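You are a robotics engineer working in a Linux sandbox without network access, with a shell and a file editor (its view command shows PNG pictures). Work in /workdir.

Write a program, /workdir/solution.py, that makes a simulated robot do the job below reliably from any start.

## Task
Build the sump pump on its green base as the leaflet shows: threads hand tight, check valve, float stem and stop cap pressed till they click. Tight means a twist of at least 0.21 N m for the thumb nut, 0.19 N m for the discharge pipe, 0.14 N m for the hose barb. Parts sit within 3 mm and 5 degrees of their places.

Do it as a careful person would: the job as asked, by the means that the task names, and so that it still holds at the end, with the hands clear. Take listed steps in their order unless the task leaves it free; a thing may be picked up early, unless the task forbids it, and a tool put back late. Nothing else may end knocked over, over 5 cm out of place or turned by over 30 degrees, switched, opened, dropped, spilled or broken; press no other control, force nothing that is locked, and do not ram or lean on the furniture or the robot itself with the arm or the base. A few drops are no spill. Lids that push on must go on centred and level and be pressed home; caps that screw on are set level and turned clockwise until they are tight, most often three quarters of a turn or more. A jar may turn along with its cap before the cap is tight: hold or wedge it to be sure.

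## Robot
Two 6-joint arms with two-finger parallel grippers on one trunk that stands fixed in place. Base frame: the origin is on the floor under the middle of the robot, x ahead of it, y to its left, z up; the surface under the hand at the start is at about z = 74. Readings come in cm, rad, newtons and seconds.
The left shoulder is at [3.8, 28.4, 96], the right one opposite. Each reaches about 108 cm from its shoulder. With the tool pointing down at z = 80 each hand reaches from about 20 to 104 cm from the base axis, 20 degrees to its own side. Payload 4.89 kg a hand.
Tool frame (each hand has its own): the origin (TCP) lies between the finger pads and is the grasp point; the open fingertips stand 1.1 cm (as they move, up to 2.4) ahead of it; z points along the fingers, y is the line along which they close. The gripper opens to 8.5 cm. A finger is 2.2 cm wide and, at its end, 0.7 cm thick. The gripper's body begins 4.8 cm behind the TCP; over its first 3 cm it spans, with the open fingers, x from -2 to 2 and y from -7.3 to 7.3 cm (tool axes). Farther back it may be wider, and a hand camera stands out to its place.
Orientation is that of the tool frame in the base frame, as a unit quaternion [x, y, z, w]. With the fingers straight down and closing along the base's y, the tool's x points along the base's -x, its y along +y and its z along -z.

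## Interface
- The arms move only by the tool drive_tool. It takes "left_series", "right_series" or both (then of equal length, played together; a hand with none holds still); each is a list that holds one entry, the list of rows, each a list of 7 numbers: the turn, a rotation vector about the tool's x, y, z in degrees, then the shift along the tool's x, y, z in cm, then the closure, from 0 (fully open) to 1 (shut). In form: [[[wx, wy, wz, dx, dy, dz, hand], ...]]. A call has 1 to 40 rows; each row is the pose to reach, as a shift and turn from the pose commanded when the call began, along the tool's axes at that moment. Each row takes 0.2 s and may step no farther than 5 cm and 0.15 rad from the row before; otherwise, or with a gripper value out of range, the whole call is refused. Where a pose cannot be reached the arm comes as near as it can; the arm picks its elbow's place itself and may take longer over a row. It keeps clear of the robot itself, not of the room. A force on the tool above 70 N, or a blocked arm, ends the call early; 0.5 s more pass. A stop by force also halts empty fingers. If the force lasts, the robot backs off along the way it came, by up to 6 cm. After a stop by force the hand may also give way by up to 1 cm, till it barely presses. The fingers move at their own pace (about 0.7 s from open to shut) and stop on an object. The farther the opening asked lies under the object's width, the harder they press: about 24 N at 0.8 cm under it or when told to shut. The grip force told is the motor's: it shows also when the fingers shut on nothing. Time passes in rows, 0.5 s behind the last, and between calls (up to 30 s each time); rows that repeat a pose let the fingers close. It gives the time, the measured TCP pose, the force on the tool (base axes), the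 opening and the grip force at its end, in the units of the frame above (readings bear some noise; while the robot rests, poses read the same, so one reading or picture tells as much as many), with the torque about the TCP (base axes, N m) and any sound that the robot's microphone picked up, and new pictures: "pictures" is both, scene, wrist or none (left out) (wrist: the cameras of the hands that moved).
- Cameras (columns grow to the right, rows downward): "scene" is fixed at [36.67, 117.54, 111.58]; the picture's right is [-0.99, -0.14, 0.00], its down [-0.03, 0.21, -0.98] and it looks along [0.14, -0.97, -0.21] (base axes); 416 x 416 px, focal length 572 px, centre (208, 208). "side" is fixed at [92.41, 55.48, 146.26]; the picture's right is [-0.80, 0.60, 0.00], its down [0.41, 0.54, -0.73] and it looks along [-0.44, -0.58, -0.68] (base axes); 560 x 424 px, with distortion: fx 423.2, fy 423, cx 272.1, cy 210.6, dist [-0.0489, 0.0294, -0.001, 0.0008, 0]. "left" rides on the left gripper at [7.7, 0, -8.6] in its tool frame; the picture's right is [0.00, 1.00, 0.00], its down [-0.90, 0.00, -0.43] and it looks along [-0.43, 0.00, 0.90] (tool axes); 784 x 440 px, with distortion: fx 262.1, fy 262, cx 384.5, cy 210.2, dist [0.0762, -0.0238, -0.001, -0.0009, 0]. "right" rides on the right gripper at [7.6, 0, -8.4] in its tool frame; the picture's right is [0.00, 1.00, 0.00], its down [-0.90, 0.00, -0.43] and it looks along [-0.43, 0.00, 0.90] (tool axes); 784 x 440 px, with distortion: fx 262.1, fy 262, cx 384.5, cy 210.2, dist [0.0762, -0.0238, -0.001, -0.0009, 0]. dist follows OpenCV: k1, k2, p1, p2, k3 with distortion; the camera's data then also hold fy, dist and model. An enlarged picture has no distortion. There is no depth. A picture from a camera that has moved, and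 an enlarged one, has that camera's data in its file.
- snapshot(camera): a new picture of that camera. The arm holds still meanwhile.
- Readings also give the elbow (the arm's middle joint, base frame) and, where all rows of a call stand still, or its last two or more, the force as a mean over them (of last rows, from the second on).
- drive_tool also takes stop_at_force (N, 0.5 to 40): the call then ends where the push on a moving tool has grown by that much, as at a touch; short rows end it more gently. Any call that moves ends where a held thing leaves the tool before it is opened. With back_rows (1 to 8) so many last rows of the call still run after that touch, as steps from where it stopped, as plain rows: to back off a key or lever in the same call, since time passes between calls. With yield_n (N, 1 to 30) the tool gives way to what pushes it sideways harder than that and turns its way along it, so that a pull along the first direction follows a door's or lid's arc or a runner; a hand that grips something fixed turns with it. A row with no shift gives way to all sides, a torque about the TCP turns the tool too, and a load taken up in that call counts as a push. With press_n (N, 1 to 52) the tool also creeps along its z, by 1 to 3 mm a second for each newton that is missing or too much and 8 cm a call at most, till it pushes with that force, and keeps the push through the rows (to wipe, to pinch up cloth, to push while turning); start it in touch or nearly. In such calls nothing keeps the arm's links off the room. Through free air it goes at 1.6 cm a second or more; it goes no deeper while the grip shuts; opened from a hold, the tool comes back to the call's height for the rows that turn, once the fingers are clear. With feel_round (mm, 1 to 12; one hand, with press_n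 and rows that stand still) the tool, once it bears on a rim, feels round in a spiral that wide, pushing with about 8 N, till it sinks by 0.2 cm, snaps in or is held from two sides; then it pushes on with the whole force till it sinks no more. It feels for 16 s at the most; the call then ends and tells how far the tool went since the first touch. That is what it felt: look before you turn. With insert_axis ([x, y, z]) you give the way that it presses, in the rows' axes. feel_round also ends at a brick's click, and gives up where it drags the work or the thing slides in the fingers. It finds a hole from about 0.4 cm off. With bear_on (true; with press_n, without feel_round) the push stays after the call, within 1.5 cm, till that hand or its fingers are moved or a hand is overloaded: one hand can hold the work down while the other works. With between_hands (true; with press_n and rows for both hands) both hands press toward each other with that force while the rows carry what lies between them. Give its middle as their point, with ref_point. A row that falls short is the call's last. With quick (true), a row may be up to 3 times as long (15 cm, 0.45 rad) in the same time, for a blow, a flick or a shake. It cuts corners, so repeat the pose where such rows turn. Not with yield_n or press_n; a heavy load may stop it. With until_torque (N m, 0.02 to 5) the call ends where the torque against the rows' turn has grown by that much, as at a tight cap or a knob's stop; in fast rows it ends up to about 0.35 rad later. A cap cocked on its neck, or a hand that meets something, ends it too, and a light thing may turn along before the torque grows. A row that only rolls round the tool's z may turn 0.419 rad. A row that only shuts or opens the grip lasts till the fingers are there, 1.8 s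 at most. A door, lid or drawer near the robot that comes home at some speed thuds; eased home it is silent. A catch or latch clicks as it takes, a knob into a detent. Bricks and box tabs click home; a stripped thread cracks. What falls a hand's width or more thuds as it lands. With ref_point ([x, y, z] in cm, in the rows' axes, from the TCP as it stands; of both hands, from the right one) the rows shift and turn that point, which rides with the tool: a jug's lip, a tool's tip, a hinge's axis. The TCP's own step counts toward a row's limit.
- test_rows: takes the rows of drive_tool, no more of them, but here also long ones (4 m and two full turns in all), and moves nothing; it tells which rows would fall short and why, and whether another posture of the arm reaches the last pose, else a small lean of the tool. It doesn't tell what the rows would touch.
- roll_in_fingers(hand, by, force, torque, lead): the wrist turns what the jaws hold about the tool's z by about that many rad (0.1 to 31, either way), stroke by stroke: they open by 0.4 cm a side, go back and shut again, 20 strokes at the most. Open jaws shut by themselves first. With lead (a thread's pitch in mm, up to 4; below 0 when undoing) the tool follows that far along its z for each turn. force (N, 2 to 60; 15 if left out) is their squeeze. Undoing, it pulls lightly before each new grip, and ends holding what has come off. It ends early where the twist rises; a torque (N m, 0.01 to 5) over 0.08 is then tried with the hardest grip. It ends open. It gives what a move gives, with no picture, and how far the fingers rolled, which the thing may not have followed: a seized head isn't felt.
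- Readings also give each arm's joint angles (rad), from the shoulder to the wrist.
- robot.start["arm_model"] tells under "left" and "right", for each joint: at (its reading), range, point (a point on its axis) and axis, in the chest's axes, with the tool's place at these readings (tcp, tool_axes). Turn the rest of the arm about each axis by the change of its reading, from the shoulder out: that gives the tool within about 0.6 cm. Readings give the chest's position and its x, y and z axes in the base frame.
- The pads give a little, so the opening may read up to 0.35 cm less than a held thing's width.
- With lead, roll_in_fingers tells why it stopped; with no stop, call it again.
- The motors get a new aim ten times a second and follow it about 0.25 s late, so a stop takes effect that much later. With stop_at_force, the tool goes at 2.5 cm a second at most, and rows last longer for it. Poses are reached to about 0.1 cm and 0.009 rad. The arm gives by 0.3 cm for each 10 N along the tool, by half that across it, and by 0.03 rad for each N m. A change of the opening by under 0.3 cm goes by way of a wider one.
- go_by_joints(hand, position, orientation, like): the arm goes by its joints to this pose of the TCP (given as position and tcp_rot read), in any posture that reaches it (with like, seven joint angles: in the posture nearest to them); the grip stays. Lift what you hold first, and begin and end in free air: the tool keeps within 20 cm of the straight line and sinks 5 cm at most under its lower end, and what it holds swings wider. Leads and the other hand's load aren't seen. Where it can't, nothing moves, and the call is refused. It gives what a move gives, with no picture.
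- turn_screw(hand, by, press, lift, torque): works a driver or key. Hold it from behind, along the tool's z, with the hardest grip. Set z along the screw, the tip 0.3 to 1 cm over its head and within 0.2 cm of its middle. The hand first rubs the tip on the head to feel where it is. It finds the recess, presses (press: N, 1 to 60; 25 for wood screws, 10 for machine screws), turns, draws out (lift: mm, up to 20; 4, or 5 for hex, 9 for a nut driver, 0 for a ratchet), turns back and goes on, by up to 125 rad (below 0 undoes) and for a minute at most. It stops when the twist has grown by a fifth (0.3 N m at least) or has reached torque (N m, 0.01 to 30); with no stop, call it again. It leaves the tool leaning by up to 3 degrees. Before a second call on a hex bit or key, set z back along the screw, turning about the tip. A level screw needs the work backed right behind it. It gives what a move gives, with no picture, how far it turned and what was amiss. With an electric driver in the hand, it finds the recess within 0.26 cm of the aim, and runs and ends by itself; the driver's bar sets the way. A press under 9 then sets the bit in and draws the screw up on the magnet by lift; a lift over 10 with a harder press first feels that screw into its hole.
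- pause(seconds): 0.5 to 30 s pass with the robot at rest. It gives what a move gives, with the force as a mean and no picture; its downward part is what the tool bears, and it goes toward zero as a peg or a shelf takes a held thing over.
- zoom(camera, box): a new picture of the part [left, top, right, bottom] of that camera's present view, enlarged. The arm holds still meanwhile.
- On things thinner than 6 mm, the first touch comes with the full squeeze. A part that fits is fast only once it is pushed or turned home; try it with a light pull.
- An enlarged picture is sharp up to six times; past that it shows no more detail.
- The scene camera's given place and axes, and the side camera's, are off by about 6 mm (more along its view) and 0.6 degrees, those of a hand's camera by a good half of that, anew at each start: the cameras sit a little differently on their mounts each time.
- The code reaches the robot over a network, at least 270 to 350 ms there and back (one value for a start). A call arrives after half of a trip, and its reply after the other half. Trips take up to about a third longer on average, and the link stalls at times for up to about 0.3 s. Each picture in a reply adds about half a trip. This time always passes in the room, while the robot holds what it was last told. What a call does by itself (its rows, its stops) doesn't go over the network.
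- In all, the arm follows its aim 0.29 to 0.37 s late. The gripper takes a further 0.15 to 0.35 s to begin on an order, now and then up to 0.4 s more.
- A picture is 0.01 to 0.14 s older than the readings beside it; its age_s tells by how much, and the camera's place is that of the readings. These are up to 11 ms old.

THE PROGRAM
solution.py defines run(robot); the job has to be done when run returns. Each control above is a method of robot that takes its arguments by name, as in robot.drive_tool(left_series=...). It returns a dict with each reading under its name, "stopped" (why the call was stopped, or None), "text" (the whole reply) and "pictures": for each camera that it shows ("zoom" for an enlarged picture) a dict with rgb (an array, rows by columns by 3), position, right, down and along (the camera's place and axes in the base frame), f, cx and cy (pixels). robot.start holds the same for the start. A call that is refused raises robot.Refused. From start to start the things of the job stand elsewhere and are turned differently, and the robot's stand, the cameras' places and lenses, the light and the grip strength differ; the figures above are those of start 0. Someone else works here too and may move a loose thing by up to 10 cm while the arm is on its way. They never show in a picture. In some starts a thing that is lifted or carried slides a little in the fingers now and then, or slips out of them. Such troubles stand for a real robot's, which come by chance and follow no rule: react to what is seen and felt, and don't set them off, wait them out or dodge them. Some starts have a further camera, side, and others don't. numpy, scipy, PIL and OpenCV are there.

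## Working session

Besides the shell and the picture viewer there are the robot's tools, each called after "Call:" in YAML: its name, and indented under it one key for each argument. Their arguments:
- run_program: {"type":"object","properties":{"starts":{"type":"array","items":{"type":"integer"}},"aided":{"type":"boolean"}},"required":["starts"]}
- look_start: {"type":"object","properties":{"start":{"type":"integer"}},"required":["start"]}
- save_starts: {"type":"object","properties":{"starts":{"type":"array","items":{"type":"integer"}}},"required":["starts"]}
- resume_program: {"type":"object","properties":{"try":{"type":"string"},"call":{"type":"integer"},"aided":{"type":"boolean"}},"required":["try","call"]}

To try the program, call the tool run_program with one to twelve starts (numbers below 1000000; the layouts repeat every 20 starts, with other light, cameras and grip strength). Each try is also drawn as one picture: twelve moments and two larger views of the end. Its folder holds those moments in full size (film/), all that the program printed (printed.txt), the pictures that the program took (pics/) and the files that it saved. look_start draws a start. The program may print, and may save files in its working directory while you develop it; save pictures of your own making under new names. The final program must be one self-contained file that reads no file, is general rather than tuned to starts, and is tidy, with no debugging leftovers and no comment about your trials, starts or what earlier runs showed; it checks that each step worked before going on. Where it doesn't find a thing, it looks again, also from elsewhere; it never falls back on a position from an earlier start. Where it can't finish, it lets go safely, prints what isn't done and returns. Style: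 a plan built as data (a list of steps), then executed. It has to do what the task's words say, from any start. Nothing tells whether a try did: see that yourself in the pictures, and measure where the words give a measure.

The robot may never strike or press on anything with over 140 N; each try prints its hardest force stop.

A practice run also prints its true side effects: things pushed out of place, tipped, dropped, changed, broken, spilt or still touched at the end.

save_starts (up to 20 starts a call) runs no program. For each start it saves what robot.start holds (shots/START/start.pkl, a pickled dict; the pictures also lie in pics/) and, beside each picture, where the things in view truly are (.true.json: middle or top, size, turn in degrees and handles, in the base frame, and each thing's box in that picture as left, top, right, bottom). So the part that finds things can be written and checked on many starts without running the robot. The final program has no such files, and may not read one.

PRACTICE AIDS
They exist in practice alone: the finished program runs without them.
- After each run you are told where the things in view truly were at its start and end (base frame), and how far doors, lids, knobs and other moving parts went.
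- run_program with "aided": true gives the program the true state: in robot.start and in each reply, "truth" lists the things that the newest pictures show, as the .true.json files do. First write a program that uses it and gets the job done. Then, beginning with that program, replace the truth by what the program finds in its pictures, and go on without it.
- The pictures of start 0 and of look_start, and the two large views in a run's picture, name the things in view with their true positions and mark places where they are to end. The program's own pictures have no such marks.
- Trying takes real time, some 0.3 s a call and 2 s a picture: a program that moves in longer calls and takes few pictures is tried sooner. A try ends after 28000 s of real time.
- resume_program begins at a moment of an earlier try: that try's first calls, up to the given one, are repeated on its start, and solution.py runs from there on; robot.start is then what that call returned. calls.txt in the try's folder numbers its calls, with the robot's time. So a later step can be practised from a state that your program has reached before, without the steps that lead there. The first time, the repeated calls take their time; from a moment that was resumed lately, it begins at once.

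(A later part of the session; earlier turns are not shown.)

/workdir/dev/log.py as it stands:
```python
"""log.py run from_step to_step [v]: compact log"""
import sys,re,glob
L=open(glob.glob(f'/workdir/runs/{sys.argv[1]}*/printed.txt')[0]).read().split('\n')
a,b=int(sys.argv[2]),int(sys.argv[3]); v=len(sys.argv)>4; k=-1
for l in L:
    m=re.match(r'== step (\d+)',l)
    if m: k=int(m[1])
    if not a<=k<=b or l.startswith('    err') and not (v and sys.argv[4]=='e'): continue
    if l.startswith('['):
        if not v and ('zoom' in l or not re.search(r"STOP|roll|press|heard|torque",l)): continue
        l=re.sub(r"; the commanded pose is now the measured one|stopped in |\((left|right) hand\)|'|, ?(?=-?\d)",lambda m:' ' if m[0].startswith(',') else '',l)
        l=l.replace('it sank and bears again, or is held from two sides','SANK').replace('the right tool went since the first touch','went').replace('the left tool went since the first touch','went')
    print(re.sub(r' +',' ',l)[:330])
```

Call:
run_program:
  starts: [103,106,110,112,114,117,119,121]

```text
start 103: the program ran to its end; ended at 1597 s after 644 calls; force stops 0; side effects: none; picture: runs/027_start103/film.png
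truly, at the start (base frame, cm): thrust bush middle [51.4, -6.4, 74.4], turned 83.0 degrees; impeller middle [42.1, 4.8, 78.2], turned 60.0 degrees; inlet plate middle [55.6, 11.7, 75.3], turned -89.0 degrees; intake screen middle [42.8, 17.6, 75.4], turned -93.0 degrees; seal plate middle [69.9, 12.5, 75.4], turned -87.0 degrees; shaft seal middle [49.0, -12.9, 74.6], turned -30.0 degrees; pump motor middle [43.0, -25.5, 79.0], turned 15.0 degrees; pump yoke middle [43.2, -11.2, 74.5], turned 1.0 degrees; float spacer middle [72.9, -15.9, 75.5], turned -72.0 degrees; float middle [46.2, -38.0, 76.5], turned -177.0 degrees; thumb nut middle [77.1, -7.2, 74.7], turned -177.0 degrees; thumb nut middle [37.6, -37.6, 74.7], turned -117.0 degrees; discharge pipe middle [52.1, -31.0, 78.2], turned -178.0 degrees; check valve middle [59.4, -30.9, 77.0], turned -36.0 degrees; hose barb middle [67.3, -26.7, 76.5], turned 119.0 degrees; float stem middle [79.7, -33.6, 82.3], turned -106.0 degrees
truly, at the end (base frame, cm): thrust bush middle [62.4, -9.5, 75.8], turned 112.0 degrees; impeller middle [62.5, -9.5, 80.4], turned 168.0 degrees; inlet plate middle [62.5, -9.5, 78.8], turned -105.0 degrees; intake screen middle [62.5, -9.5, 80.2], turned -155.0 degrees; seal plate middle [62.5, -9.5, 82.3], turned -120.0 degrees; shaft seal middle [62.5, -9.5, 82.9], turned 0.0 degrees; pump motor middle [62.5, -9.5, 87.3], turned -89.0 degrees; pump yoke middle [62.5, -9.4, 90.3], turned -90.0 degrees; float spacer middle [62.5, 0.3, 78.9], turned -60.0 degrees; float middle [62.4, 0.3, 82.9], turned 15.0 degrees; thumb nut middle [56.5, -9.5, 91.5], turned -82.0 degrees; thumb nut middle [68.5, -9.5, 91.5], turned -168.0 degrees; discharge pipe middle [62.4, -19.3, 81.7],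 turned -178.0 degrees; check valve middle [62.4, -19.3, 86.9], turned -22.0 degrees; hose barb middle [62.4, -19.3, 91.2], turned 133.0 degrees; float stem middle [62.5, 0.3, 82.9], turned -120.0 degrees
                                                                                                                                                                                                                                                                                                                                                                                                                                                                                                                                                                                                                                                                                                                                                                                                                                                                                                                                                                                                                                                                                                                                                                                                                                                                                                                                                                                                                                                                                                                                                                                                                                                                                                                                                                                                                                                                                                                                                                                                                                                                                                                                                                                                                                                                                   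                                                                                    .
s1 TIPPED impeller
s1 examined 0.68 tilt 110
s16 TIPPED float stem
s16 examined 0.80 tilt 90
s18 TIPPED float
s18 examined 0.83 tilt 90
s19 TIPPED stop cap
s19 examined 0.65 tilt 90
s19 == end after call 643, real 3436

start 106: the program ran to its end; ended at 1655 s after 677 calls; force stops 0; side effects: none; picture: runs/027_start106/film.png
truly, at the start (base frame, cm): thrust bush middle [69.4, -14.8, 74.4], turned -129.0 degrees; impeller middle [38.0, 8.8, 78.2], turned -172.0 degrees; inlet plate middle [53.1, 22.0, 75.3], turned -107.0 degrees; intake screen middle [39.3, 22.7, 75.4], turned -86.0 degrees; seal plate middle [67.7, 16.4, 75.4], turned -85.0 degrees; shaft seal middle [47.2, 11.1, 74.6], turned 106.0 degrees; pump motor middle [37.4, -18.2, 79.0], turned 90.0 degrees; pump yoke middle [35.1, -4.5, 74.5], turned -1.0 degrees; float spacer middle [63.5, -19.4, 75.5], turned 160.0 degrees; float middle [39.1, -29.0, 76.5], turned -80.0 degrees; thumb nut middle [48.9, -22.7, 74.7], turned -50.0 degrees; thumb nut middle [42.8, -5.2, 74.7], turned 50.0 degrees; discharge pipe middle [85.4, -28.3, 78.2], turned 71.0 degrees; check valve middle [50.6, -31.7, 77.0], turned -58.0 degrees; hose barb middle [56.8, -20.6, 76.5], turned -47.0 degrees; float stem middle [62.7, -32.5, 82.3], turned -88.0 degrees
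truly, at the end (base frame, cm): thrust bush middle [57.5, -4.5, 75.8], turned -120.0 degrees; impeller middle [57.5, -4.5, 80.4], turned 173.0 degrees; inlet plate middle [57.5, -4.4, 78.8], turned -137.0 degrees; intake screen middle [57.5, -4.4, 80.2], turned -146.0 degrees; seal plate middle [57.5, -4.5, 82.3], turned -114.0 degrees; shaft seal middle [57.5, -4.5, 82.9], turned 96.0 degrees; pump motor middle [57.5, -4.5, 87.3], turned -91.0 degrees; pump yoke middle [57.6, -4.4, 90.3], turned -90.0 degrees; float spacer middle [57.5, 5.3, 78.9], turned -126.0 degrees; float middle [57.6, 5.3, 82.9], turned -1.0 degrees; thumb nut middle [51.5, -4.5, 91.5], turned -64.0 degrees; thumb nut middle [63.5, -4.5, 91.5], turned -158.0 degrees; discharge pipe middle [57.5, -14.3, 81.7], turned 90.0 degrees; check valve middle [57.5, -14.3, 86.9], turned -31.0 degrees; hose barb middle [57.5, -14.3, 91.2], turned -44.0 degrees; float stem middle [57.5, 5.3, 82.9], turned -44.0 degrees
                                                                                                                                                                                                                                                                                                                                                                                                                                                                                                                                                                                                                                                                                                                                                                                                                                                                                                                                                                                                                                                                                                                                                                                                                                                                                                                                                                                                                                                         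                                                                                                                                                                                                                                                                                                                                                                                                                                                                                                                                                                                                                                                                                                                                                                                                                                                                                                              .
s9 TIPPED thumb nut
s9 examined 0.61 tilt 91
s14 TIPPED hose barb
s14 examined 0.66 tilt 103
s18 TIPPED float
s18 examined 0.75 tilt 90
s19 TIPPED stop cap
s19 examined 0.62 tilt 89
s19 == end after call 676, real 3582

start 110: the program ran to its end; ended at 1780 s after 710 calls; force stops 0; side effects: none; picture: runs/027_start110/film.png
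truly, at the start (base frame, cm): thrust bush middle [58.4, 16.4, 74.4], turned 60.0 degrees; impeller middle [45.7, 14.8, 78.2], turned 176.0 degrees; inlet plate middle [57.0, 27.0, 75.3], turned -96.0 degrees; intake screen middle [44.0, 27.1, 75.4], turned -96.0 degrees; seal plate middle [72.7, 22.3, 75.4], turned -99.0 degrees; shaft seal middle [69.6, -15.8, 74.6], turned 142.0 degrees; pump motor middle [48.9, -12.8, 79.0], turned -91.0 degrees; pump yoke middle [39.9, 0.6, 74.5], turned -4.0 degrees; float spacer middle [60.9, -19.8, 75.5], turned 38.0 degrees; float middle [45.0, -26.1, 76.5], turned 20.0 degrees; thumb nut middle [49.7, 3.7, 74.7], turned -121.0 degrees; thumb nut middle [75.6, -15.5, 74.7], turned 168.0 degrees; discharge pipe middle [58.7, -30.1, 78.2], turned -159.0 degrees; check valve middle [75.1, -5.2, 77.0], turned -161.0 degrees; hose barb middle [49.4, -3.6, 76.5], turned -16.0 degrees; float stem middle [70.8, -26.8, 82.3], turned -90.0 degrees
truly, at the end (base frame, cm): thrust bush middle [62.4, 0.5, 75.8], turned 60.0 degrees; impeller middle [62.4, 0.5, 80.5], turned 163.0 degrees; inlet plate middle [62.4, 0.5, 78.8], turned -125.0 degrees; intake screen middle [62.4, 0.6, 80.2], turned -155.0 degrees; seal plate middle [62.3, 0.6, 82.3], turned -130.0 degrees; shaft seal middle [62.4, 0.6, 82.9], turned 148.0 degrees; pump motor middle [62.4, 0.6, 87.3], turned -88.0 degrees; pump yoke middle [62.4, 0.6, 90.3], turned 89.0 degrees; float spacer middle [62.5, 10.3, 78.9], turned 77.0 degrees; float middle [62.4, 10.3, 82.9], turned 50.0 degrees; thumb nut middle [56.5, 0.5, 91.6], turned 58.0 degrees; thumb nut middle [68.5, 0.5, 91.5], turned 54.0 degrees; discharge pipe middle [62.5, -9.3, 81.7], turned -162.0 degrees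; check valve middle [62.5, -9.3, 86.9], turned -162.0 degrees; hose barb middle [62.6, -9.3, 91.3], turned 25.0 degrees; float stem middle [62.5, 10.3, 82.9], turned -60.0 degrees
                                                                                                                                                                                                                                                                                                                                                                                                                                                                                                                                                                                                                                                                                                                                                                                                                                                                                                                                                                                                                                                                                                                                                                                                                                                                                                                                                                                                                                                                                                                                                                                                                                                                                                                                                                                                                                                                                                                                                                                                                                                                                                           .
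s6 TIPPED pump motor
s6 examined 0.78 tilt 0
s10 thumb nut: the thumb nut slipped out of the fingers
s10 examined 0.76 tilt 0
s10 thumb nut: the thumb nut slipped out of the fingers
s10 examined 0.73 tilt 0
s12 TIPPED discharge pipe
s12 examined 0.65 tilt 95
s14 TIPPED hose barb
s14 examined 0.75 tilt 103
s14 hose barb: the hose barb slipped out of the fingers
s14 examined 0.69 tilt 0
s19 TIPPED stop cap
s19 examined 0.66 tilt 90
s19 == end after call 709, real 3640

start 112: the program ran to its end; ended at 471 s after 190 calls; force stops 0; side effects: sp impeller is still touched; picture: runs/027_start112/film.png
truly, at the start (base frame, cm): thrust bush middle [60.9, 16.5, 74.4], turned -60.0 degrees; impeller middle [45.4, 16.3, 78.2], turned 86.0 degrees; inlet plate middle [61.4, 26.2, 75.3], turned -98.0 degrees; intake screen middle [48.0, 26.5, 75.4], turned -87.0 degrees; seal plate middle [76.6, 29.9, 75.4], turned 60.0 degrees; shaft seal middle [52.2, 13.8, 74.6], turned 167.0 degrees; pump motor middle [52.1, -17.4, 79.0], turned -29.0 degrees; pump yoke middle [45.8, 1.2, 74.5], turned 8.0 degrees; float spacer middle [80.0, -8.5, 75.5], turned -147.0 degrees; float middle [53.0, -28.0, 76.5], turned 3.0 degrees; thumb nut middle [53.5, 6.7, 74.7], turned 135.0 degrees; thumb nut middle [54.0, -3.0, 74.7], turned -81.0 degrees; discharge pipe middle [70.0, -23.2, 78.2], turned -117.0 degrees; check valve middle [63.0, -22.5, 77.0], turned -173.0 degrees; hose barb middle [43.1, -30.8, 76.5], turned 14.0 degrees; float stem middle [78.6, -23.2, 82.3], turned -67.0 degrees
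truly, at the end (base frame, cm): thrust bush middle [67.5, 0.5, 75.8], turned -30.0 degrees; impeller middle [59.5, 14.2, 75.8], turned 71.0 degrees; inlet plate middle [61.4, 26.2, 75.3], turned -98.0 degrees; intake screen middle [48.0, 26.5, 75.4], turned -87.0 degrees; seal plate middle [76.6, 29.9, 75.4], turned 60.0 degrees; shaft seal middle [52.2, 13.8, 74.6], turned 167.0 degrees; pump motor middle [52.1, -17.4, 79.0], turned -29.0 degrees; pump yoke middle [45.8, 1.2, 74.5], turned 8.0 degrees; float spacer middle [80.0, -8.5, 75.5], turned -147.0 degrees; float middle [53.0, -28.0, 76.5], turned 3.0 degrees; thumb nut middle [53.5, 6.7, 74.7], turned 135.0 degrees; thumb nut middle [54.0, -3.0, 74.7], turned -81.0 degrees; discharge pipe middle [70.0, -23.2, 78.2], turned -117.0 degrees; check valve middle [63.0, -22.5, 77.0], turned -173.0 degrees; hose barb middle [43.1, -30.8, 76.5], turned 14.0 degrees; float stem middle [78.6, -23.2, 82.3], turned -67.0 degrees
                                                                                                                                                                                                                                                                                                                                                                                                                                                                                                                                                                                                                                                                                                                                                                                                                                                                                                                                                                                                                                                                                                                                                                                                                                                                                                                                                                                                                                                             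                                                                                                                                                                                                                                                                                                                                                                                              .
s1 TIPPED impeller
s1 examined 0.73 tilt 109
s1 impeller: the fingers did not shut on the impeller
s1 impeller: the fingers did not shut on the impeller
s1 impeller: the fingers did not shut on the impeller
s1 impeller: the fingers did not shut on the impeller
s1 examined 0.73 tilt 109
s1 impeller: the fingers did not shut on the impeller
s1 impeller: the fingers did not shut on the impeller
s1 impeller: the fingers did not shut on the impeller
s1 impeller: the fingers did not shut on the impeller
s1 impeller: the fingers did not shut on the impeller
s1 ].entry: raise Trouble('step failed')
                                                   ^^^^^^^^^^^^^^^^^^^^^^^^^^^^
<run_path>.Trouble: step failed

start 114: the program ran to its end; ended at 2098 s after 837 calls; force stops 0; side effects: none; picture: runs/027_start114/film.png
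truly, at the start (base frame, cm): thrust bush middle [49.6, 2.1, 74.4], turned -45.0 degrees; impeller middle [43.7, 13.7, 78.2], turned -81.0 degrees; inlet plate middle [56.1, 27.9, 75.3], turned -89.0 degrees; intake screen middle [42.1, 25.8, 75.4], turned -95.0 degrees; seal plate middle [71.1, 26.2, 75.4], turned -71.0 degrees; shaft seal middle [56.8, 19.4, 74.6], turned 137.0 degrees; pump motor middle [46.8, -19.0, 79.0], turned -70.0 degrees; pump yoke middle [41.6, -1.3, 74.5], turned -1.0 degrees; float spacer middle [83.2, -17.7, 75.5], turned 50.0 degrees; float middle [35.8, -27.0, 76.5], turned 20.0 degrees; thumb nut middle [66.9, -16.1, 74.7], turned -162.0 degrees; thumb nut middle [74.3, 6.0, 74.7], turned 171.0 degrees; discharge pipe middle [56.7, -16.8, 78.2], turned 79.0 degrees; check valve middle [53.9, -29.2, 77.0], turned -125.0 degrees; hose barb middle [75.1, -10.3, 76.5], turned -11.0 degrees; float stem middle [64.1, -28.3, 82.3], turned -93.0 degrees
truly, at the end (base frame, cm): thrust bush middle [62.4, 0.5, 75.8], turned -29.0 degrees; impeller middle [62.5, 0.5, 80.4], turned -96.0 degrees; inlet plate middle [62.5, 0.6, 78.8], turned -104.0 degrees; intake screen middle [62.4, 0.6, 80.2], turned -139.0 degrees; seal plate middle [62.4, 0.5, 82.3], turned -101.0 degrees; shaft seal middle [62.5, 0.5, 82.9], turned 127.0 degrees; pump motor middle [62.5, 0.5, 87.3], turned -91.0 degrees; pump yoke middle [62.5, 0.6, 90.3], turned -90.0 degrees; float spacer middle [62.5, 10.3, 78.9], turned 74.0 degrees; float middle [62.5, 10.3, 82.9], turned 116.0 degrees; thumb nut middle [68.5, 0.5, 91.5], turned 57.0 degrees; thumb nut middle [56.5, 0.5, 91.5], turned -32.0 degrees; discharge pipe middle [62.5, -9.3, 81.7], turned 95.0 degrees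; check valve middle [62.5, -9.3, 86.9], turned -60.0 degrees; hose barb middle [62.5, -9.3, 91.2], turned 3.0 degrees; float stem middle [62.5, 10.3, 82.9], turned -10.0 degrees
                                                                                                                                                                                                                                                                                                                                                                                                                                                                                                                                                                                                                                                                                                                                                                                                                                                                                                                                                                                                                                                                                                                                                                                                                                                                                                                                                                                                                                                                                                                                                                                                                                                                                                                                                                                                                                                                                                                                                                                                                     .
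s13 TIPPED check valve
s13 examined 0.69 tilt 90
s16 TIPPED float stem
s16 examined 0.62 tilt 90
s16 float stem: the float stem does not go into its place
s16 examined 0.77 tilt 90
s16 float stem: the float stem does not sit in its place
s16 examined 0.72 tilt 76
s16 examined 0.88 tilt 90
s16 float stem: the float stem does not sit in its place
s16 examined 0.76 tilt 76
s16 examined 0.70 tilt 90
s18 tipping the float slipped out of the fingers
s18 examined 0.78 tilt 90
s19 TIPPED stop cap
s19 examined 0.64 tilt 87
s19 == end after call 836, real 4321

start 117: the program ran to its end; ended at 1874 s after 741 calls; force stops 0; side effects: none; picture: runs/027_start117/film.png
truly, at the start (base frame, cm): thrust bush middle [53.0, 12.0, 74.4], turned 18.0 degrees; impeller middle [40.7, 8.6, 78.2], turned 76.0 degrees; inlet plate middle [52.8, 21.4, 75.3], turned -91.0 degrees; intake screen middle [39.0, 21.8, 75.4], turned -100.0 degrees; seal plate middle [66.1, 19.4, 75.4], turned -99.0 degrees; shaft seal middle [44.6, -8.7, 74.6], turned -4.0 degrees; pump motor middle [35.5, -20.9, 79.0], turned 9.0 degrees; pump yoke middle [37.8, -5.1, 74.5], turned 1.0 degrees; float spacer middle [71.8, -2.6, 75.5], turned 157.0 degrees; float middle [38.5, -31.3, 76.5], turned -52.0 degrees; thumb nut middle [67.2, -20.4, 74.7], turned -51.0 degrees; thumb nut middle [43.7, -19.6, 74.7], turned 105.0 degrees; discharge pipe middle [51.1, -20.3, 78.2], turned -170.0 degrees; check valve middle [77.8, -29.3, 77.0], turned -125.0 degrees; hose barb middle [70.5, -9.0, 76.5], turned -71.0 degrees; float stem middle [61.2, -29.5, 82.3], turned -80.0 degrees
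truly, at the end (base frame, cm): thrust bush middle [57.5, -4.6, 75.8], turned 18.0 degrees; impeller middle [57.5, -4.6, 80.4], turned 57.0 degrees; inlet plate middle [57.5, -4.5, 78.8], turned -121.0 degrees; intake screen middle [57.5, -4.6, 80.2], turned -41.0 degrees; seal plate middle [57.5, -4.5, 82.3], turned -130.0 degrees; shaft seal middle [57.5, -4.5, 82.9], turned -5.0 degrees; pump motor middle [57.5, -4.5, 87.3], turned -89.0 degrees; pump yoke middle [57.5, -4.5, 90.3], turned -90.0 degrees; float spacer middle [57.5, 5.3, 78.9], turned 162.0 degrees; float middle [57.5, 5.2, 82.9], turned 31.0 degrees; thumb nut middle [63.5, -4.5, 91.5], turned -139.0 degrees; thumb nut middle [51.5, -4.5, 91.6], turned 170.0 degrees; discharge pipe middle [57.5, -14.3, 81.7], turned -128.0 degrees; check valve middle [57.5, -14.3, 86.9], turned -67.0 degrees; hose barb middle [57.5, -14.3, 91.2], turned -122.0 degrees; float stem middle [57.5, 5.3, 82.9], turned -35.0 degrees
                                                                                                                                                                                                                                                                                                                                                                                                                                                                                                                                                                                                                                                                                                                                                                                                                                                                                                                                                                                                                                                                                                                                                                                                                                                                                                                                                                                                                                                           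                                                                                                                                                                                                                                                                                                                                                                                                                                                                                                                                                        .
s0 thrust bush: the thrust bush slipped out of the fingers
s0 examined 0.61 tilt 0
s0 thrust bush: the thrust bush was not where it had been
s0 examined 0.62 tilt 0
s12 TIPPED discharge pipe
s12 examined 0.70 tilt 95
s13 TIPPED check valve
s13 examined 0.68 tilt 90
s14 TIPPED hose barb
s14 examined 0.74 tilt 103
s14 hose barb: the hose barb slipped out of the fingers
s14 examined 0.74 tilt 103
s14 hose barb: the hose barb was not where it had been
s14 examined 0.68 tilt 102
s18 TIPPED float
s18 examined 0.79 tilt 90
s19 == end after call 740, real 3696

start 119: the program ran to its end; ended at 1732 s after 692 calls; force stops 0; side effects: none; picture: runs/027_start119/film.png
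truly, at the start (base frame, cm): thrust bush middle [59.9, 18.3, 74.4], turned 163.0 degrees; impeller middle [47.5, 14.5, 78.2], turned 8.0 degrees; inlet plate middle [62.0, 27.6, 75.3], turned -92.0 degrees; intake screen middle [49.8, 26.5, 75.4], turned 178.0 degrees; seal plate middle [75.6, 24.6, 75.4], turned -102.0 degrees; shaft seal middle [56.3, 8.8, 74.6], turned 52.0 degrees; pump motor middle [50.4, -15.9, 79.0], turned -106.0 degrees; pump yoke middle [46.8, 0.4, 74.5], turned 14.0 degrees; float spacer middle [50.0, -26.9, 75.5], turned -98.0 degrees; float middle [42.5, -27.8, 76.5], turned -128.0 degrees; thumb nut middle [78.9, -0.8, 74.7], turned 144.0 degrees; thumb nut middle [56.8, -3.9, 74.7], turned -161.0 degrees; discharge pipe middle [60.5, -22.7, 78.2], turned -42.0 degrees; check valve middle [58.9, -29.9, 77.0], turned -109.0 degrees; hose barb middle [75.1, -15.8, 76.5], turned -50.0 degrees; float stem middle [72.1, -25.0, 82.3], turned -128.0 degrees
truly, at the end (base frame, cm): thrust bush middle [67.5, 0.4, 75.8], turned 148.0 degrees; impeller middle [67.5, 0.5, 80.4], turned -46.0 degrees; inlet plate middle [67.5, 0.5, 78.8], turned -137.0 degrees; intake screen middle [67.4, 0.5, 80.2], turned 133.0 degrees; seal plate middle [67.5, 0.5, 82.3], turned -132.0 degrees; shaft seal middle [67.5, 0.5, 82.9], turned 55.0 degrees; pump motor middle [67.5, 0.5, 87.3], turned -90.0 degrees; pump yoke middle [67.4, 0.6, 90.3], turned -90.0 degrees; float spacer middle [67.5, 10.3, 78.9], turned -73.0 degrees; float middle [67.5, 10.2, 82.9], turned -105.0 degrees; thumb nut middle [73.5, 0.5, 91.5], turned 47.0 degrees; thumb nut middle [61.5, 0.5, 91.5], turned -124.0 degrees; discharge pipe middle [67.5, -9.3, 81.7], turned -28.0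 degrees; check valve middle [67.5, -9.3, 86.9], turned -81.0 degrees; hose barb middle [67.5, -9.3, 91.2], turned -37.0 degrees; float stem middle [67.5, 10.3, 82.9], turned 116.0 degrees
                                                                                                                                                                                                                                                                                                                                                                                                                                                                                                                                                                                                                                                                                                                                                                                                                                                                                                                                                                                                                                                                                                                                                                                                                                                                                                                                                                                                                                                                                                                                                                                                                                                                                                                                                                                                                                                                                                                                                                                                                                                                                                                                                                                                                                                                                                   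                                                                    .
s1 TIPPED impeller
s1 examined 0.73 tilt 110
s16 TIPPED float stem
s16 examined 0.64 tilt 90
s18 TIPPED float
s18 examined 0.69 tilt 90
s19 TIPPED stop cap
s19 examined 0.71 tilt 90
s19 == end after call 691, real 3542

start 121: the program ran to its end; ended at 1979 s after 769 calls; force stops 0; side effects: none; picture: runs/027_start121/film.png
truly, at the start (base frame, cm): thrust bush middle [52.8, 11.1, 74.4], turned -99.0 degrees; impeller middle [43.0, 9.7, 78.2], turned 0.0 degrees; inlet plate middle [58.7, 21.1, 75.3], turned -83.0 degrees; intake screen middle [44.0, 22.2, 75.4], turned -17.0 degrees; seal plate middle [71.9, 14.9, 75.4], turned -90.0 degrees; shaft seal middle [49.4, -7.4, 74.6], turned -64.0 degrees; pump motor middle [41.6, -17.1, 79.0], turned -94.0 degrees; pump yoke middle [40.5, -3.2, 74.5], turned 160.0 degrees; float spacer middle [65.2, -19.3, 75.5], turned 61.0 degrees; float middle [42.7, -27.0, 76.5], turned -84.0 degrees; thumb nut middle [73.5, -1.1, 74.7], turned 3.0 degrees; thumb nut middle [52.3, -33.2, 74.7], turned -81.0 degrees; discharge pipe middle [56.8, -25.5, 78.2], turned -85.0 degrees; check valve middle [50.0, -27.2, 77.0], turned -94.0 degrees; hose barb middle [75.9, -20.7, 76.5], turned 113.0 degrees; float stem middle [64.7, -27.1, 82.3], turned -79.0 degrees
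truly, at the end (base frame, cm): thrust bush middle [62.4, -4.6, 75.8], turned -115.0 degrees; impeller middle [62.4, -4.5, 80.4], turned -76.0 degrees; inlet plate middle [62.4, -4.5, 78.8], turned -114.0 degrees; intake screen middle [62.4, -4.5, 80.2], turned -78.0 degrees; seal plate middle [62.4, -4.5, 82.3], turned -105.0 degrees; shaft seal middle [62.4, -4.5, 82.9], turned 32.0 degrees; pump motor middle [62.5, -4.5, 87.3], turned -92.0 degrees; pump yoke middle [62.6, -4.4, 90.3], turned 90.0 degrees; float spacer middle [62.5, 5.3, 78.9], turned 119.0 degrees; float middle [62.5, 5.2, 82.9], turned -53.0 degrees; thumb nut middle [56.5, -4.5, 91.5], turned 1.0 degrees; thumb nut middle [68.5, -4.5, 91.5], turned -161.0 degrees; discharge pipe middle [62.4, -14.3, 81.7], turned -75.0 degrees; check valve middle [62.4, -14.3, 86.9], turned -21.0 degrees; hose barb middle [62.4, -14.3, 91.2], turned 126.0 degrees; float stem middle [62.5, 5.3, 82.9], turned -49.0 degrees
                                                                                                                                                                                                                                                                                                                                                                                                                                                                                                                                                                                                                                                                                                                                                                                                                                                                                                                                                                                                                                                                                                                                                                                                                                                                                                                                                                                                                                                            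                                                                                                                                                                                                                                                                                                                                                                                                                                                                                                                                                                                                                                                                                                                                                      .
s1 TIPPED impeller
s1 examined 0.81 tilt 110
s1 examined 0.80 tilt 110
s1 examined 0.82 tilt 110
s1 examined 0.82 tilt 110
s12 TIPPED discharge pipe
s12 examined 0.69 tilt 95
s13 TIPPED check valve
s13 examined 0.78 tilt 90
s13 check valve: the fingers did not shut on the check valve
s19 TIPPED stop cap
s19 examined 0.64 tilt 88
s19 == end after call 768, real 3808
```

```bash
cd /workdir; ls src dev | head -50; python3 dev/log.py 027_start112 1 1 v | grep -v " stray " | cut -c1-210 | sed -n '/examined/,$p' | head -50
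```

```text
dev:
ba.py
bases.pkl
build.py
cases.pkl
cases.py
colours.pkl
common.py
debug.py
ed.py
exp_tip.py
geo.py
he0.npy
lay.py
layouts.pkl
lib0.py
log.py
mont.py
rz.py
rz2.py
rz3.py
show.py
sites.pkl
t_block.py
t_block2.py
t_cal.py
t_cases.py
t_choose.py
t_col.py
t_col2.py
t_fit.py
t_search.py
t_seat.py
t_sites.py
t_spots.py
t_stray.py
t_surv2.py
t_survey.py
tr.py

src:
a_shapes.py
b_kit.py
c_vision.py
d_search.py
e_arm.py
f_site.py
g_job.py
 examined impeller [79.19 14.52 74.93] 0.73 [75.53 15.59 1.79] 109.38
 choose impeller right 52.15 aside (-6.0, 14.0, 0.0) 0 take 165.0 leave 15.0 slants 0.91 1.0 slack 10.6 26.7 room 0.26 2.5
[75] t=210.9 drive l 17 p=[45.16 51.85 110.07] F=[-0.4 -0.2 -0.3] M=[0.02 -0.01 0.02] gap=8.46/0.0 (16.8s)
[76] t=217.8 drive r 26 p=[72.85 16.3 96.64] F=[-0.4 0.1 -0.1] M=[-0.01 0.01 -0.01] gap=2.35/0.0 (10.0s)
[77] zoom v28 (2.1s)
[78] t=220.7 drive r 7 p=[72.83 16.32 84.24] F=[0.1 0.6 0.1] M=[-0.02 0.0 -0.01] gap=2.35/0.0 (3.0s)
[79] zoom v29 (2.5s)
 look impeller 0.43 0.63 [-0.14 0.09 0. ]
[80] t=225.8 drive r 17 {stop_at_force: 5} p=[72.71 16.2 76.37] F=[-0.7 0.5 0.2] M=[-0.01 -0.02 -0.02] gap=2.35/0.1 (5.6s)
[81] t=227.3 drive r 2 {stop_at_force: 5} p=[72.74 16.3 76.35] F=[0.3 0.1 -0.4] M=[-0.01 0.0 0.02] gap=2.35/0.1 (2.6s)
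[82] t=229.4 drive r 2 p=[72.74 16.29 76.36] F=[-0.01 -0.06 0.02] M=[-0.03 -0.08 -0.01] gap=1.0/28.9 (3.7s)
[83] zoom v30 (2.6s)
 look impeller 0.31 0.46 [-0.03 0.11 0. ]
Trouble with the impeller: the fingers did not shut on the impeller
[84] t=232.1 drive r 2 p=[72.74 16.29 76.35] F=[0.19 0.16 -0.01] M=[0.01 0.0 0.0] gap=1.79/0.1 (2.8s)
[85] t=235.6 drive r 12 p=[72.59 16.37 97.78] F=[0.6 0.2 0.3] M=[0.0 -0.02 0.01] gap=1.79/0.1 (4.2s)
 choose impeller right 57.65 aside (-6.0, 14.0, 0.0) 0 take 165.0 leave 15.0 slants 0.91 1.0 slack 10.7 26.7 room 0.26 2.5
[86] t=239.7 drive r 3 p=[72.59 16.37 97.78] F=[0.01 -0.12 -0.1] M=[0.0 -0.01 0.02] gap=2.29/0.0 (3.8s)
[87] zoom v31 (2.6s)
[88] t=242.7 drive r 7 p=[72.8 16.33 84.44] F=[0.7 0.2 0.3] M=[0.0 0.02 -0.05] gap=2.29/0.1 (2.8s)
[89] zoom v32 (1.8s)
 look impeller 0.41 0.59 [0.02 0.02 0. ]
[90] t=247.7 drive r 17 {stop_at_force: 5} p=[72.69 16.42 76.69] F=[0.1 -0.3 0.1] M=[-0.03 -0.05 0.04] gap=2.29/0.0 (5.0s)
[91] t=249.1 drive r 2 {stop_at_force: 5} p=[72.65 16.33 76.47] F=[-0.1 -0.7 -0.3] M=[0.02 0.01 -0.01] gap=2.29/0.0 (1.7s)
[92] t=251.2 drive r 2 p=[72.66 16.34 76.47] F=[0.19 -0.26 -0.09] M=[-0.01 0.0 0.0] gap=1.0/28.5 (3.1s)
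[93] zoom v33 (2.3s)
 look impeller 0.33 0.48 [-0.02 0.1 0. ]
Trouble with the impeller: the fingers did not shut on the impeller
[94] t=253.7 drive r 2 p=[72.66 16.34 76.47] F=[0.21 -0.01 -0.14] M=[-0.01 0.01 0.0] gap=1.79/0.1 (3.3s)
[95] t=257.1 drive r 12 p=[72.78 16.43 97.81] F=[-0.8 -0.4 0.6] M=[-0.03 -0.02 -0.01] gap=1.79/0.1 (4.6s)
 choose impeller right 62.34 aside (-6.0, 14.0, 0.0) 0 take 165.0 leave 15.0 slants 0.91 1.0 slack 10.6 26.7 room 0.29 2.5
[96] t=260.8 drive r 3 p=[72.77 16.43 97.79] F=[0.11 -0.08 0.04] M=[-0.03 0.0 -0.02] gap=2.27/0.1 (3.1s)
[97] zoom v34 (2.2s)
[98] t=264.0 drive r 7 p=[72.7 16.3 84.51] F=[0.0 -0.1 -0.8] M=[-0.01 0.0 0.01] gap=2.27/0.0 (2.9s)
[99] zoom v35 (1.8s)
 look impeller 0.45 0.65 [ 0.01 -0.01 0. ]
[100] t=269.1 drive r 17 {stop_at_force: 5} p=[72.74 16.32 76.79] F=[-0.4 0.8 -0.4] M=[0.02 0.0 0.05] gap=2.27/0.0 (4.7s)
[101] t=270.6 drive r 2 {stop_at_force: 5} p=[72.75 16.31 76.48] F=[-0.5 0.6 1.3] M=[0.0 0.03 -0.01] gap=2.27/0.1 (2.2s)
[102] t=272.6 drive r 2 p=[72.75 16.32 76.48] F=[0.08 0.35 -0.07] M=[-0.01 -0.02 -0.02] gap=0.98/29.0 (2.6s)
[103] zoom v36 (2.1s)
 look impeller 0.32 0.48 [-0. 0.06 0. ]
Trouble with the impeller: the fingers did not shut on the impeller
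[104] t=275.1 drive r 2 p=[72.75 16.32 76.48] F=[0.11 0.18 0.08] M=[0.02 -0.02 -0.05] gap=1.78/0.1 (2.9s)
[105] t=278.6 drive r 12 p=[72.72 16.3 97.74] F=[0.1 0.4 0.2] M=[-0.02 0.01 -0.02] gap=1.78/0.1 (3.7s)
 choose impeller right 68.32 aside (-6.0, 14.0, 0.0) 0 take 165.0 leave 15.0 slants 0.91 1.0 slack 10.6 26.7 room 0.29 2.5
[106] t=282.4 drive r 3 p=[72.72 16.3 97.74] F=[-0.02 -0.05 -0.16] M=[0.03 -0.03 0.0] gap=2.3/0.0 (3.7s)
[107] zoom v37 (1.8s)
[108] t=285.5 drive r 7 p=[72.83 16.28 84.22] F=[0.6 -0.5 1.4] M=[0.04 -0.02 0.05] gap=2.3/0.1 (2.6s)
[109] zoom v38 (2.2s)
 look impeller 0.43 0.62 [-0.01 -0.02 0. ]
```

```bash
cd /workdir; python3 dev/log.py 027_start112 1 1 v | grep -v " stray " | cut -c1-210 | sed -n '/^\[113\]/,/^\[14[5]\]/p'; echo; python3 dev/log.py 027_start121 1 1 v | grep -v " stray " | cut -c1-210 | sed -n '/examined/,$p' | head -48
```

```text
[113] zoom v39 (1.7s)
 look impeller 0.29 0.44 [-0.05 0.03 0. ]
Trouble with the impeller: the fingers did not shut on the impeller
[114] t=296.3 drive r 2 p=[72.72 16.21 76.55] F=[-0.04 0.27 0.04] M=[0.03 0.02 0.01] gap=1.79/0.2 (2.2s)
[115] t=299.9 drive r 12 p=[72.77 16.3 97.85] F=[-0.4 -0.7 -0.1] M=[-0.02 -0.01 0.01] gap=1.79/0.1 (3.4s)
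 choose impeller left 72.27 aside (-6.0, 14.0, 0.0) -1.6 take -15.0 leave -15.0 slants 0.11 0.23 slack 22.8 25.9 room 2.5 2.5
[116] t=308.1 drive r 26 p=[45.28 -52.06 110.07] F=[-0.5 0.1 -0.4] M=[-0.02 0.03 0.01] gap=1.79/0.1 (6.7s)
[117] t=312.8 drive l 14 p=[73.93 16.03 96.54] F=[-0.1 -0.1 -1.1] M=[-0.01 0.0 0.0] gap=2.3/0.0 (4.7s)
[118] zoom v40 (1.7s)
 look impeller 0.41 0.63 [ 0.06 -0.09 0. ]
[119] t=315.7 drive l 6 p=[73.99 15.76 85.35] F=[0.3 -0.7 0.1] M=[-0.04 0.01 0.0] gap=2.3/0.1 (2.4s)
[120] zoom v41 (1.5s)
 look impeller 0.38 0.62 [ 0.01 -0. 0. ]
[121] t=321.0 drive l 18 {stop_at_force: 5} p=[73.88 15.85 77.42] F=[0.2 0.0 -0.2] M=[-0.06 0.02 0.01] gap=2.3/0.2 (3.7s)
[122] t=322.5 drive l 2 {stop_at_force: 5} p=[73.89 15.84 77.21] F=[0.4 0.2 -0.1] M=[-0.01 -0.01 0.02] gap=2.3/0.1 (1.2s)
[123] t=324.4 drive l 2 p=[73.9 15.83 77.22] F=[-0.03 -0.38 -0.1] M=[-0.01 0.0 -0.01] gap=1.0/28.8 (2.3s)
[124] zoom v42 (1.7s)
 look impeller 0.18 0.61 [0.04 0.02 0. ]
 held [0.01 0.04 0.04]
[125] t=328.6 drive l 12 p=[60.4 14.71 84.5] F=[-0.5 -0.5 -0.6] M=[0.02 0.03 0.0] gap=1.0/28.8 (5.0s)
[126] zoom v43 (1.7s)
 in hand [0.76 0.56] moved [ 0.09 -0.01 0.56 0.29]
[127] t=330.6 drive l 2 p=[60.42 14.72 84.5] F=[-0.06 -0.05 -0.97] M=[0.02 0.03 0.03] gap=1.0/28.2 (1.9s)
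[128] t=333.8 drive l 13 {stop_at_force: 4} p=[60.39 14.78 80.23] F=[-0.7 -0.1 0.7] M=[0.02 0.06 0.06] gap=1.0/28.3 STOP row 11 : force; ROW (4.2s)
[129] t=335.4 drive l 2 p=[60.39 14.78 80.24] F=[-0.27 0.0 -0.18] M=[0.0 0.0 0.02] gap=1.81/0.0 (1.9s)
[130] t=337.4 drive l 4 p=[60.4 14.7 81.83] F=[-0.2 -0.1 0.1] M=[0.01 0.02 0.0] gap=1.81/0.1 (1.9s)
[131] t=339.2 drive l 4 p=[60.32 14.74 87.81] F=[0.1 -0.7 -0.2] M=[0.0 -0.05 -0.01] gap=1.81/0.0 (1.6s)
[132] t=343.4 drive l 15 p=[60.38 14.59 110.02] F=[-0.1 -0.4 -1.0] M=[0.0 -0.04 0.01] gap=8.52/0.1 (3.6s)
[133] zoom v44 (1.9s)
 look inlet plate 0.69 0.69 [-0.01 0.02 0. ]
 look thumb nut 0.62 0.62 [-0.04 0.01 0. ]
 look stop cap 0.61 0.61 [0.05 0.03 0. ]
 look thumb nut 0.7 0.7 [0.02 0.01 0. ]
 look pump yoke 0.25 0.85 [0. 0. 0.]
 look shaft seal 0.5 0.52 [0.01 0. 0. ]
 spots [(0.25, [63.0, 13.0, 75.0]), (0.21, [61.0, 12.0, 78.0]), (0.12, [60.0, 11.0, 78.0]), (0.04, [67.0, -1.0, 78.0])]
[134] t=347.9 drive l 9 p=[65.15 14.71 96.82] F=[0.3 0.2 0.0] M=[0.03 -0.02 0.03] gap=8.52/0.1 (3.3s)
[135] zoom v45 (1.5s)
[136] t=353.3 drive l 19 p=[59.35 13.31 96.88] F=[0.7 -0.4 -0.1] M=[-0.01 -0.01 0.0] gap=8.52/0.1 (3.5s)
[137] zoom v46 (1.5s)
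[138] t=358.7 drive l 19 p=[63.65 9.07 96.75] F=[-0.4 0.0 0.9] M=[-0.02 0.02 0.01] gap=8.52/0.1 (4.0s)
[139] zoom v47 (1.9s)
 examined impeller [62.63 12.56 74.93] 0.73 [59.28 14.05 1.8 ] 109.2
 choose impeller right 30.88 aside (-8.0, -10.0, 0.0) 0 take 155.0 leave -45.0 slants 0.91 1.0 slack 18.7 31.6 room 1.15 1.66
[140] t=371.1 drive l 17 p=[45.19 51.88 110.11] F=[0.5 -0.4 1.3] M=[0.02 -0.02 0.01] gap=8.52/0.0 (9.3s)
[141] t=377.4 drive r 24 p=[56.74 15.25 97.73] F=[-0.3 0.7 -0.1] M=[0.0 0.02 0.04] gap=2.24/0.0 (6.4s)
[142] zoom v48 (2.1s)
[143] t=380.4 drive r 7 p=[57.14 15.03 84.34] F=[0.9 -0.8 -0.3] M=[0.02 -0.01 0.02] gap=2.24/0.0 (2.3s)
[144] zoom v49 (1.6s)
 look impeller 0.43 0.61 [-0.17 0.1 0. ]
[145] t=385.4 drive r 17 {stop_at_force: 5} p=[56.94 15.24 76.7] F=[-0.1 -0.3 -0.6] M=[0.01 0.01 -0.02] gap=2.24/0.1 (4.1s)

 examined impeller [ 50.87 -16.99 74.87] 0.81 [ 54.41 -16.25 1.88] 110.17
 choose impeller right 72.19 aside (12.0, -6.0, 0.0) 1.6 take 14.0 leave 15.0 slants 0.32 0.03 slack 27.8 16.4 room 2.43 2.5
[75] t=219.4 drive r 19 p=[56.54 -15.66 96.84] F=[-0.1 0.0 0.1] M=[0.0 -0.02 -0.01] gap=2.24/0.1 (16.6s)
[76] zoom v28 (2.3s)
 look impeller 0.59 0.81 [0.01 0.01 0. ]
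[77] t=222.5 drive r 6 p=[56.44 -15.62 85.38] F=[-0.4 -0.2 -0.1] M=[0.01 0.02 0.0] gap=2.24/0.2 (1.9s)
[78] zoom v29 (1.7s)
 look impeller 0.57 0.79 [0.01 0.03 0. ]
[79] t=227.9 drive r 18 {stop_at_force: 5} p=[56.28 -15.57 77.23] F=[-0.7 0.6 -0.1] M=[-0.02 0.02 -0.02] gap=2.24/0.0 (4.4s)
[80] t=229.3 drive r 2 {stop_at_force: 5} p=[56.36 -15.61 77.06] F=[-0.1 0.0 -0.5] M=[-0.04 0.02 0.04] gap=2.24/0.0 (1.3s)
[81] t=231.4 drive r 2 p=[56.36 -15.6 77.06] F=[0.1 0.07 0.02] M=[0.01 0.02 -0.03] gap=0.95/41.6 (2.1s)
[82] zoom v30 (2.2s)
 look impeller 0.53 0.71 [-0. 0.04 0. ]
 held [-0. 0.06 0.08]
[83] t=237.8 drive r 22 p=[75.99 -10.17 83.23] F=[0.2 -0.1 -0.5] M=[0.01 -0.04 0.01] gap=0.95/42.0 (7.5s)
[84] zoom v31 (1.8s)
 in hand [0.84 0.83] moved [ 0.01 -0.02 -0.05 0.36]
[85] t=239.9 drive r 2 p=[75.99 -10.17 83.25] F=[0.01 0.09 -0.91] M=[0.03 -0.02 0.0] gap=0.95/41.8 (2.1s)
[86] t=242.9 drive r 10 {stop_at_force: 4} p=[75.98 -10.12 79.14] F=[0.3 -0.4 -0.1] M=[-0.01 0.05 -0.02] gap=0.95/41.4 STOP row 10 : force; ROW (3.9s)
[87] t=244.9 drive r 2 p=[75.98 -10.11 79.14] F=[0.14 -0.02 -0.11] M=[-0.02 -0.02 0.04] gap=1.75/0.0 (2.2s)
[88] t=246.8 drive r 4 p=[75.99 -10.11 80.62] F=[-0.5 -0.1 -0.3] M=[0.02 0.01 -0.04] gap=1.75/0.1 (2.2s)
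[89] t=248.7 drive r 4 p=[76.01 -10.02 86.72] F=[0.0 -0.3 0.0] M=[0.03 0.02 0.03] gap=1.75/0.1 (1.7s)
[90] t=252.8 drive r 15 p=[70.87 -10.07 110.04] F=[0.8 0.5 0.5] M=[0.03 0.0 0.01] gap=8.49/0.0 (3.8s)
[91] zoom v32 (1.6s)
 look thumb nut 0.6 0.6 [0.01 0.1 0. ]
 look float spacer 0.67 0.67 [-0.08 0.06 0. ]
 look pump yoke 0.79 0.79 [-0.05 0.09 0. ]
 look hose barb 0.68 0.71 [-0.06 0.04 0. ]
 look shaft seal 0.66 0.66 [-0.06 0.08 0. ]
 spots [(0.4, [73.0, -11.0, 75.0]), (0.25, [75.0, -11.0, 78.0]), (0.24, [73.0, -11.0, 78.0]), (0.06, [63.0, -3.0, 78.0])]
[92] t=257.5 drive r 9 p=[75.47 -13.44 96.8] F=[1.0 0.7 -0.3] M=[-0.01 -0.03 0.0] gap=8.49/0.0 (4.0s)
[93] zoom v33 (1.6s)
[94] t=263.0 drive r 19 p=[69.63 -11.89 96.81] F=[0.7 -0.5 0.4] M=[0.01 0.04 -0.01] gap=8.49/0.1 (4.7s)
[95] zoom v34 (2.1s)
[96] t=268.5 drive r 19 p=[73.92 -7.68 96.81] F=[0.7 0.1 0.5] M=[0.01 0.03 -0.05] gap=8.49/0.1 (4.7s)
[97] zoom v35 (1.9s)
 examined impeller [ 72.85 -11.14 74.88] 0.8 [ 76.06 -10.32 1.89] 110.32
 choose impeller right 72.18 aside (-20.0, 16.0, 0.0) 1.6 take 15.0 leave 45.0 slants 0.13 0.23 slack 10.9 32.3 room 2.5 2.5
[98] t=285.2 drive r 19 p=[77.87 -9.76 96.58] F=[0.8 -0.3 0.2] M=[-0.02 0.01 -0.01] gap=2.36/0.1 (11.8s)
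[99] zoom v36 (1.8s)
 look impeller 0.54 0.74 [-0.02 -0. 0. ]
[100] t=288.1 drive r 6 p=[77.65 -9.77 85.44] F=[-0.6 0.4 0.0] M=[0.01 -0.01 -0.02] gap=2.36/0.1 (2.1s)
[101] zoom v37 (1.8s)
 look impeller 0.61 0.84 [0.02 0.03 0. ]
[102] t=293.4 drive r 18 {stop_at_force: 5} p=[77.6 -9.73 77.27] F=[0.7 0.5 -0.6] M=[0.01 0.01 -0.01] gap=2.36/0.0 (4.3s)
[103] t=294.9 drive r 2 {stop_at_force: 5} p=[77.55 -9.77 77.18] F=[0.0 0.1 -0.8] M=[0.01 0.0 0.02] gap=2.36/0.1 (1.6s)
[104] t=296.9 drive r 2 p=[77.54 -9.75 77.17] F=[-0.42 -0.07 -0.19] M=[-0.02 0.0 0.0] gap=0.94/41.9 (1.9s)
[105] zoom v38 (1.8s)
```

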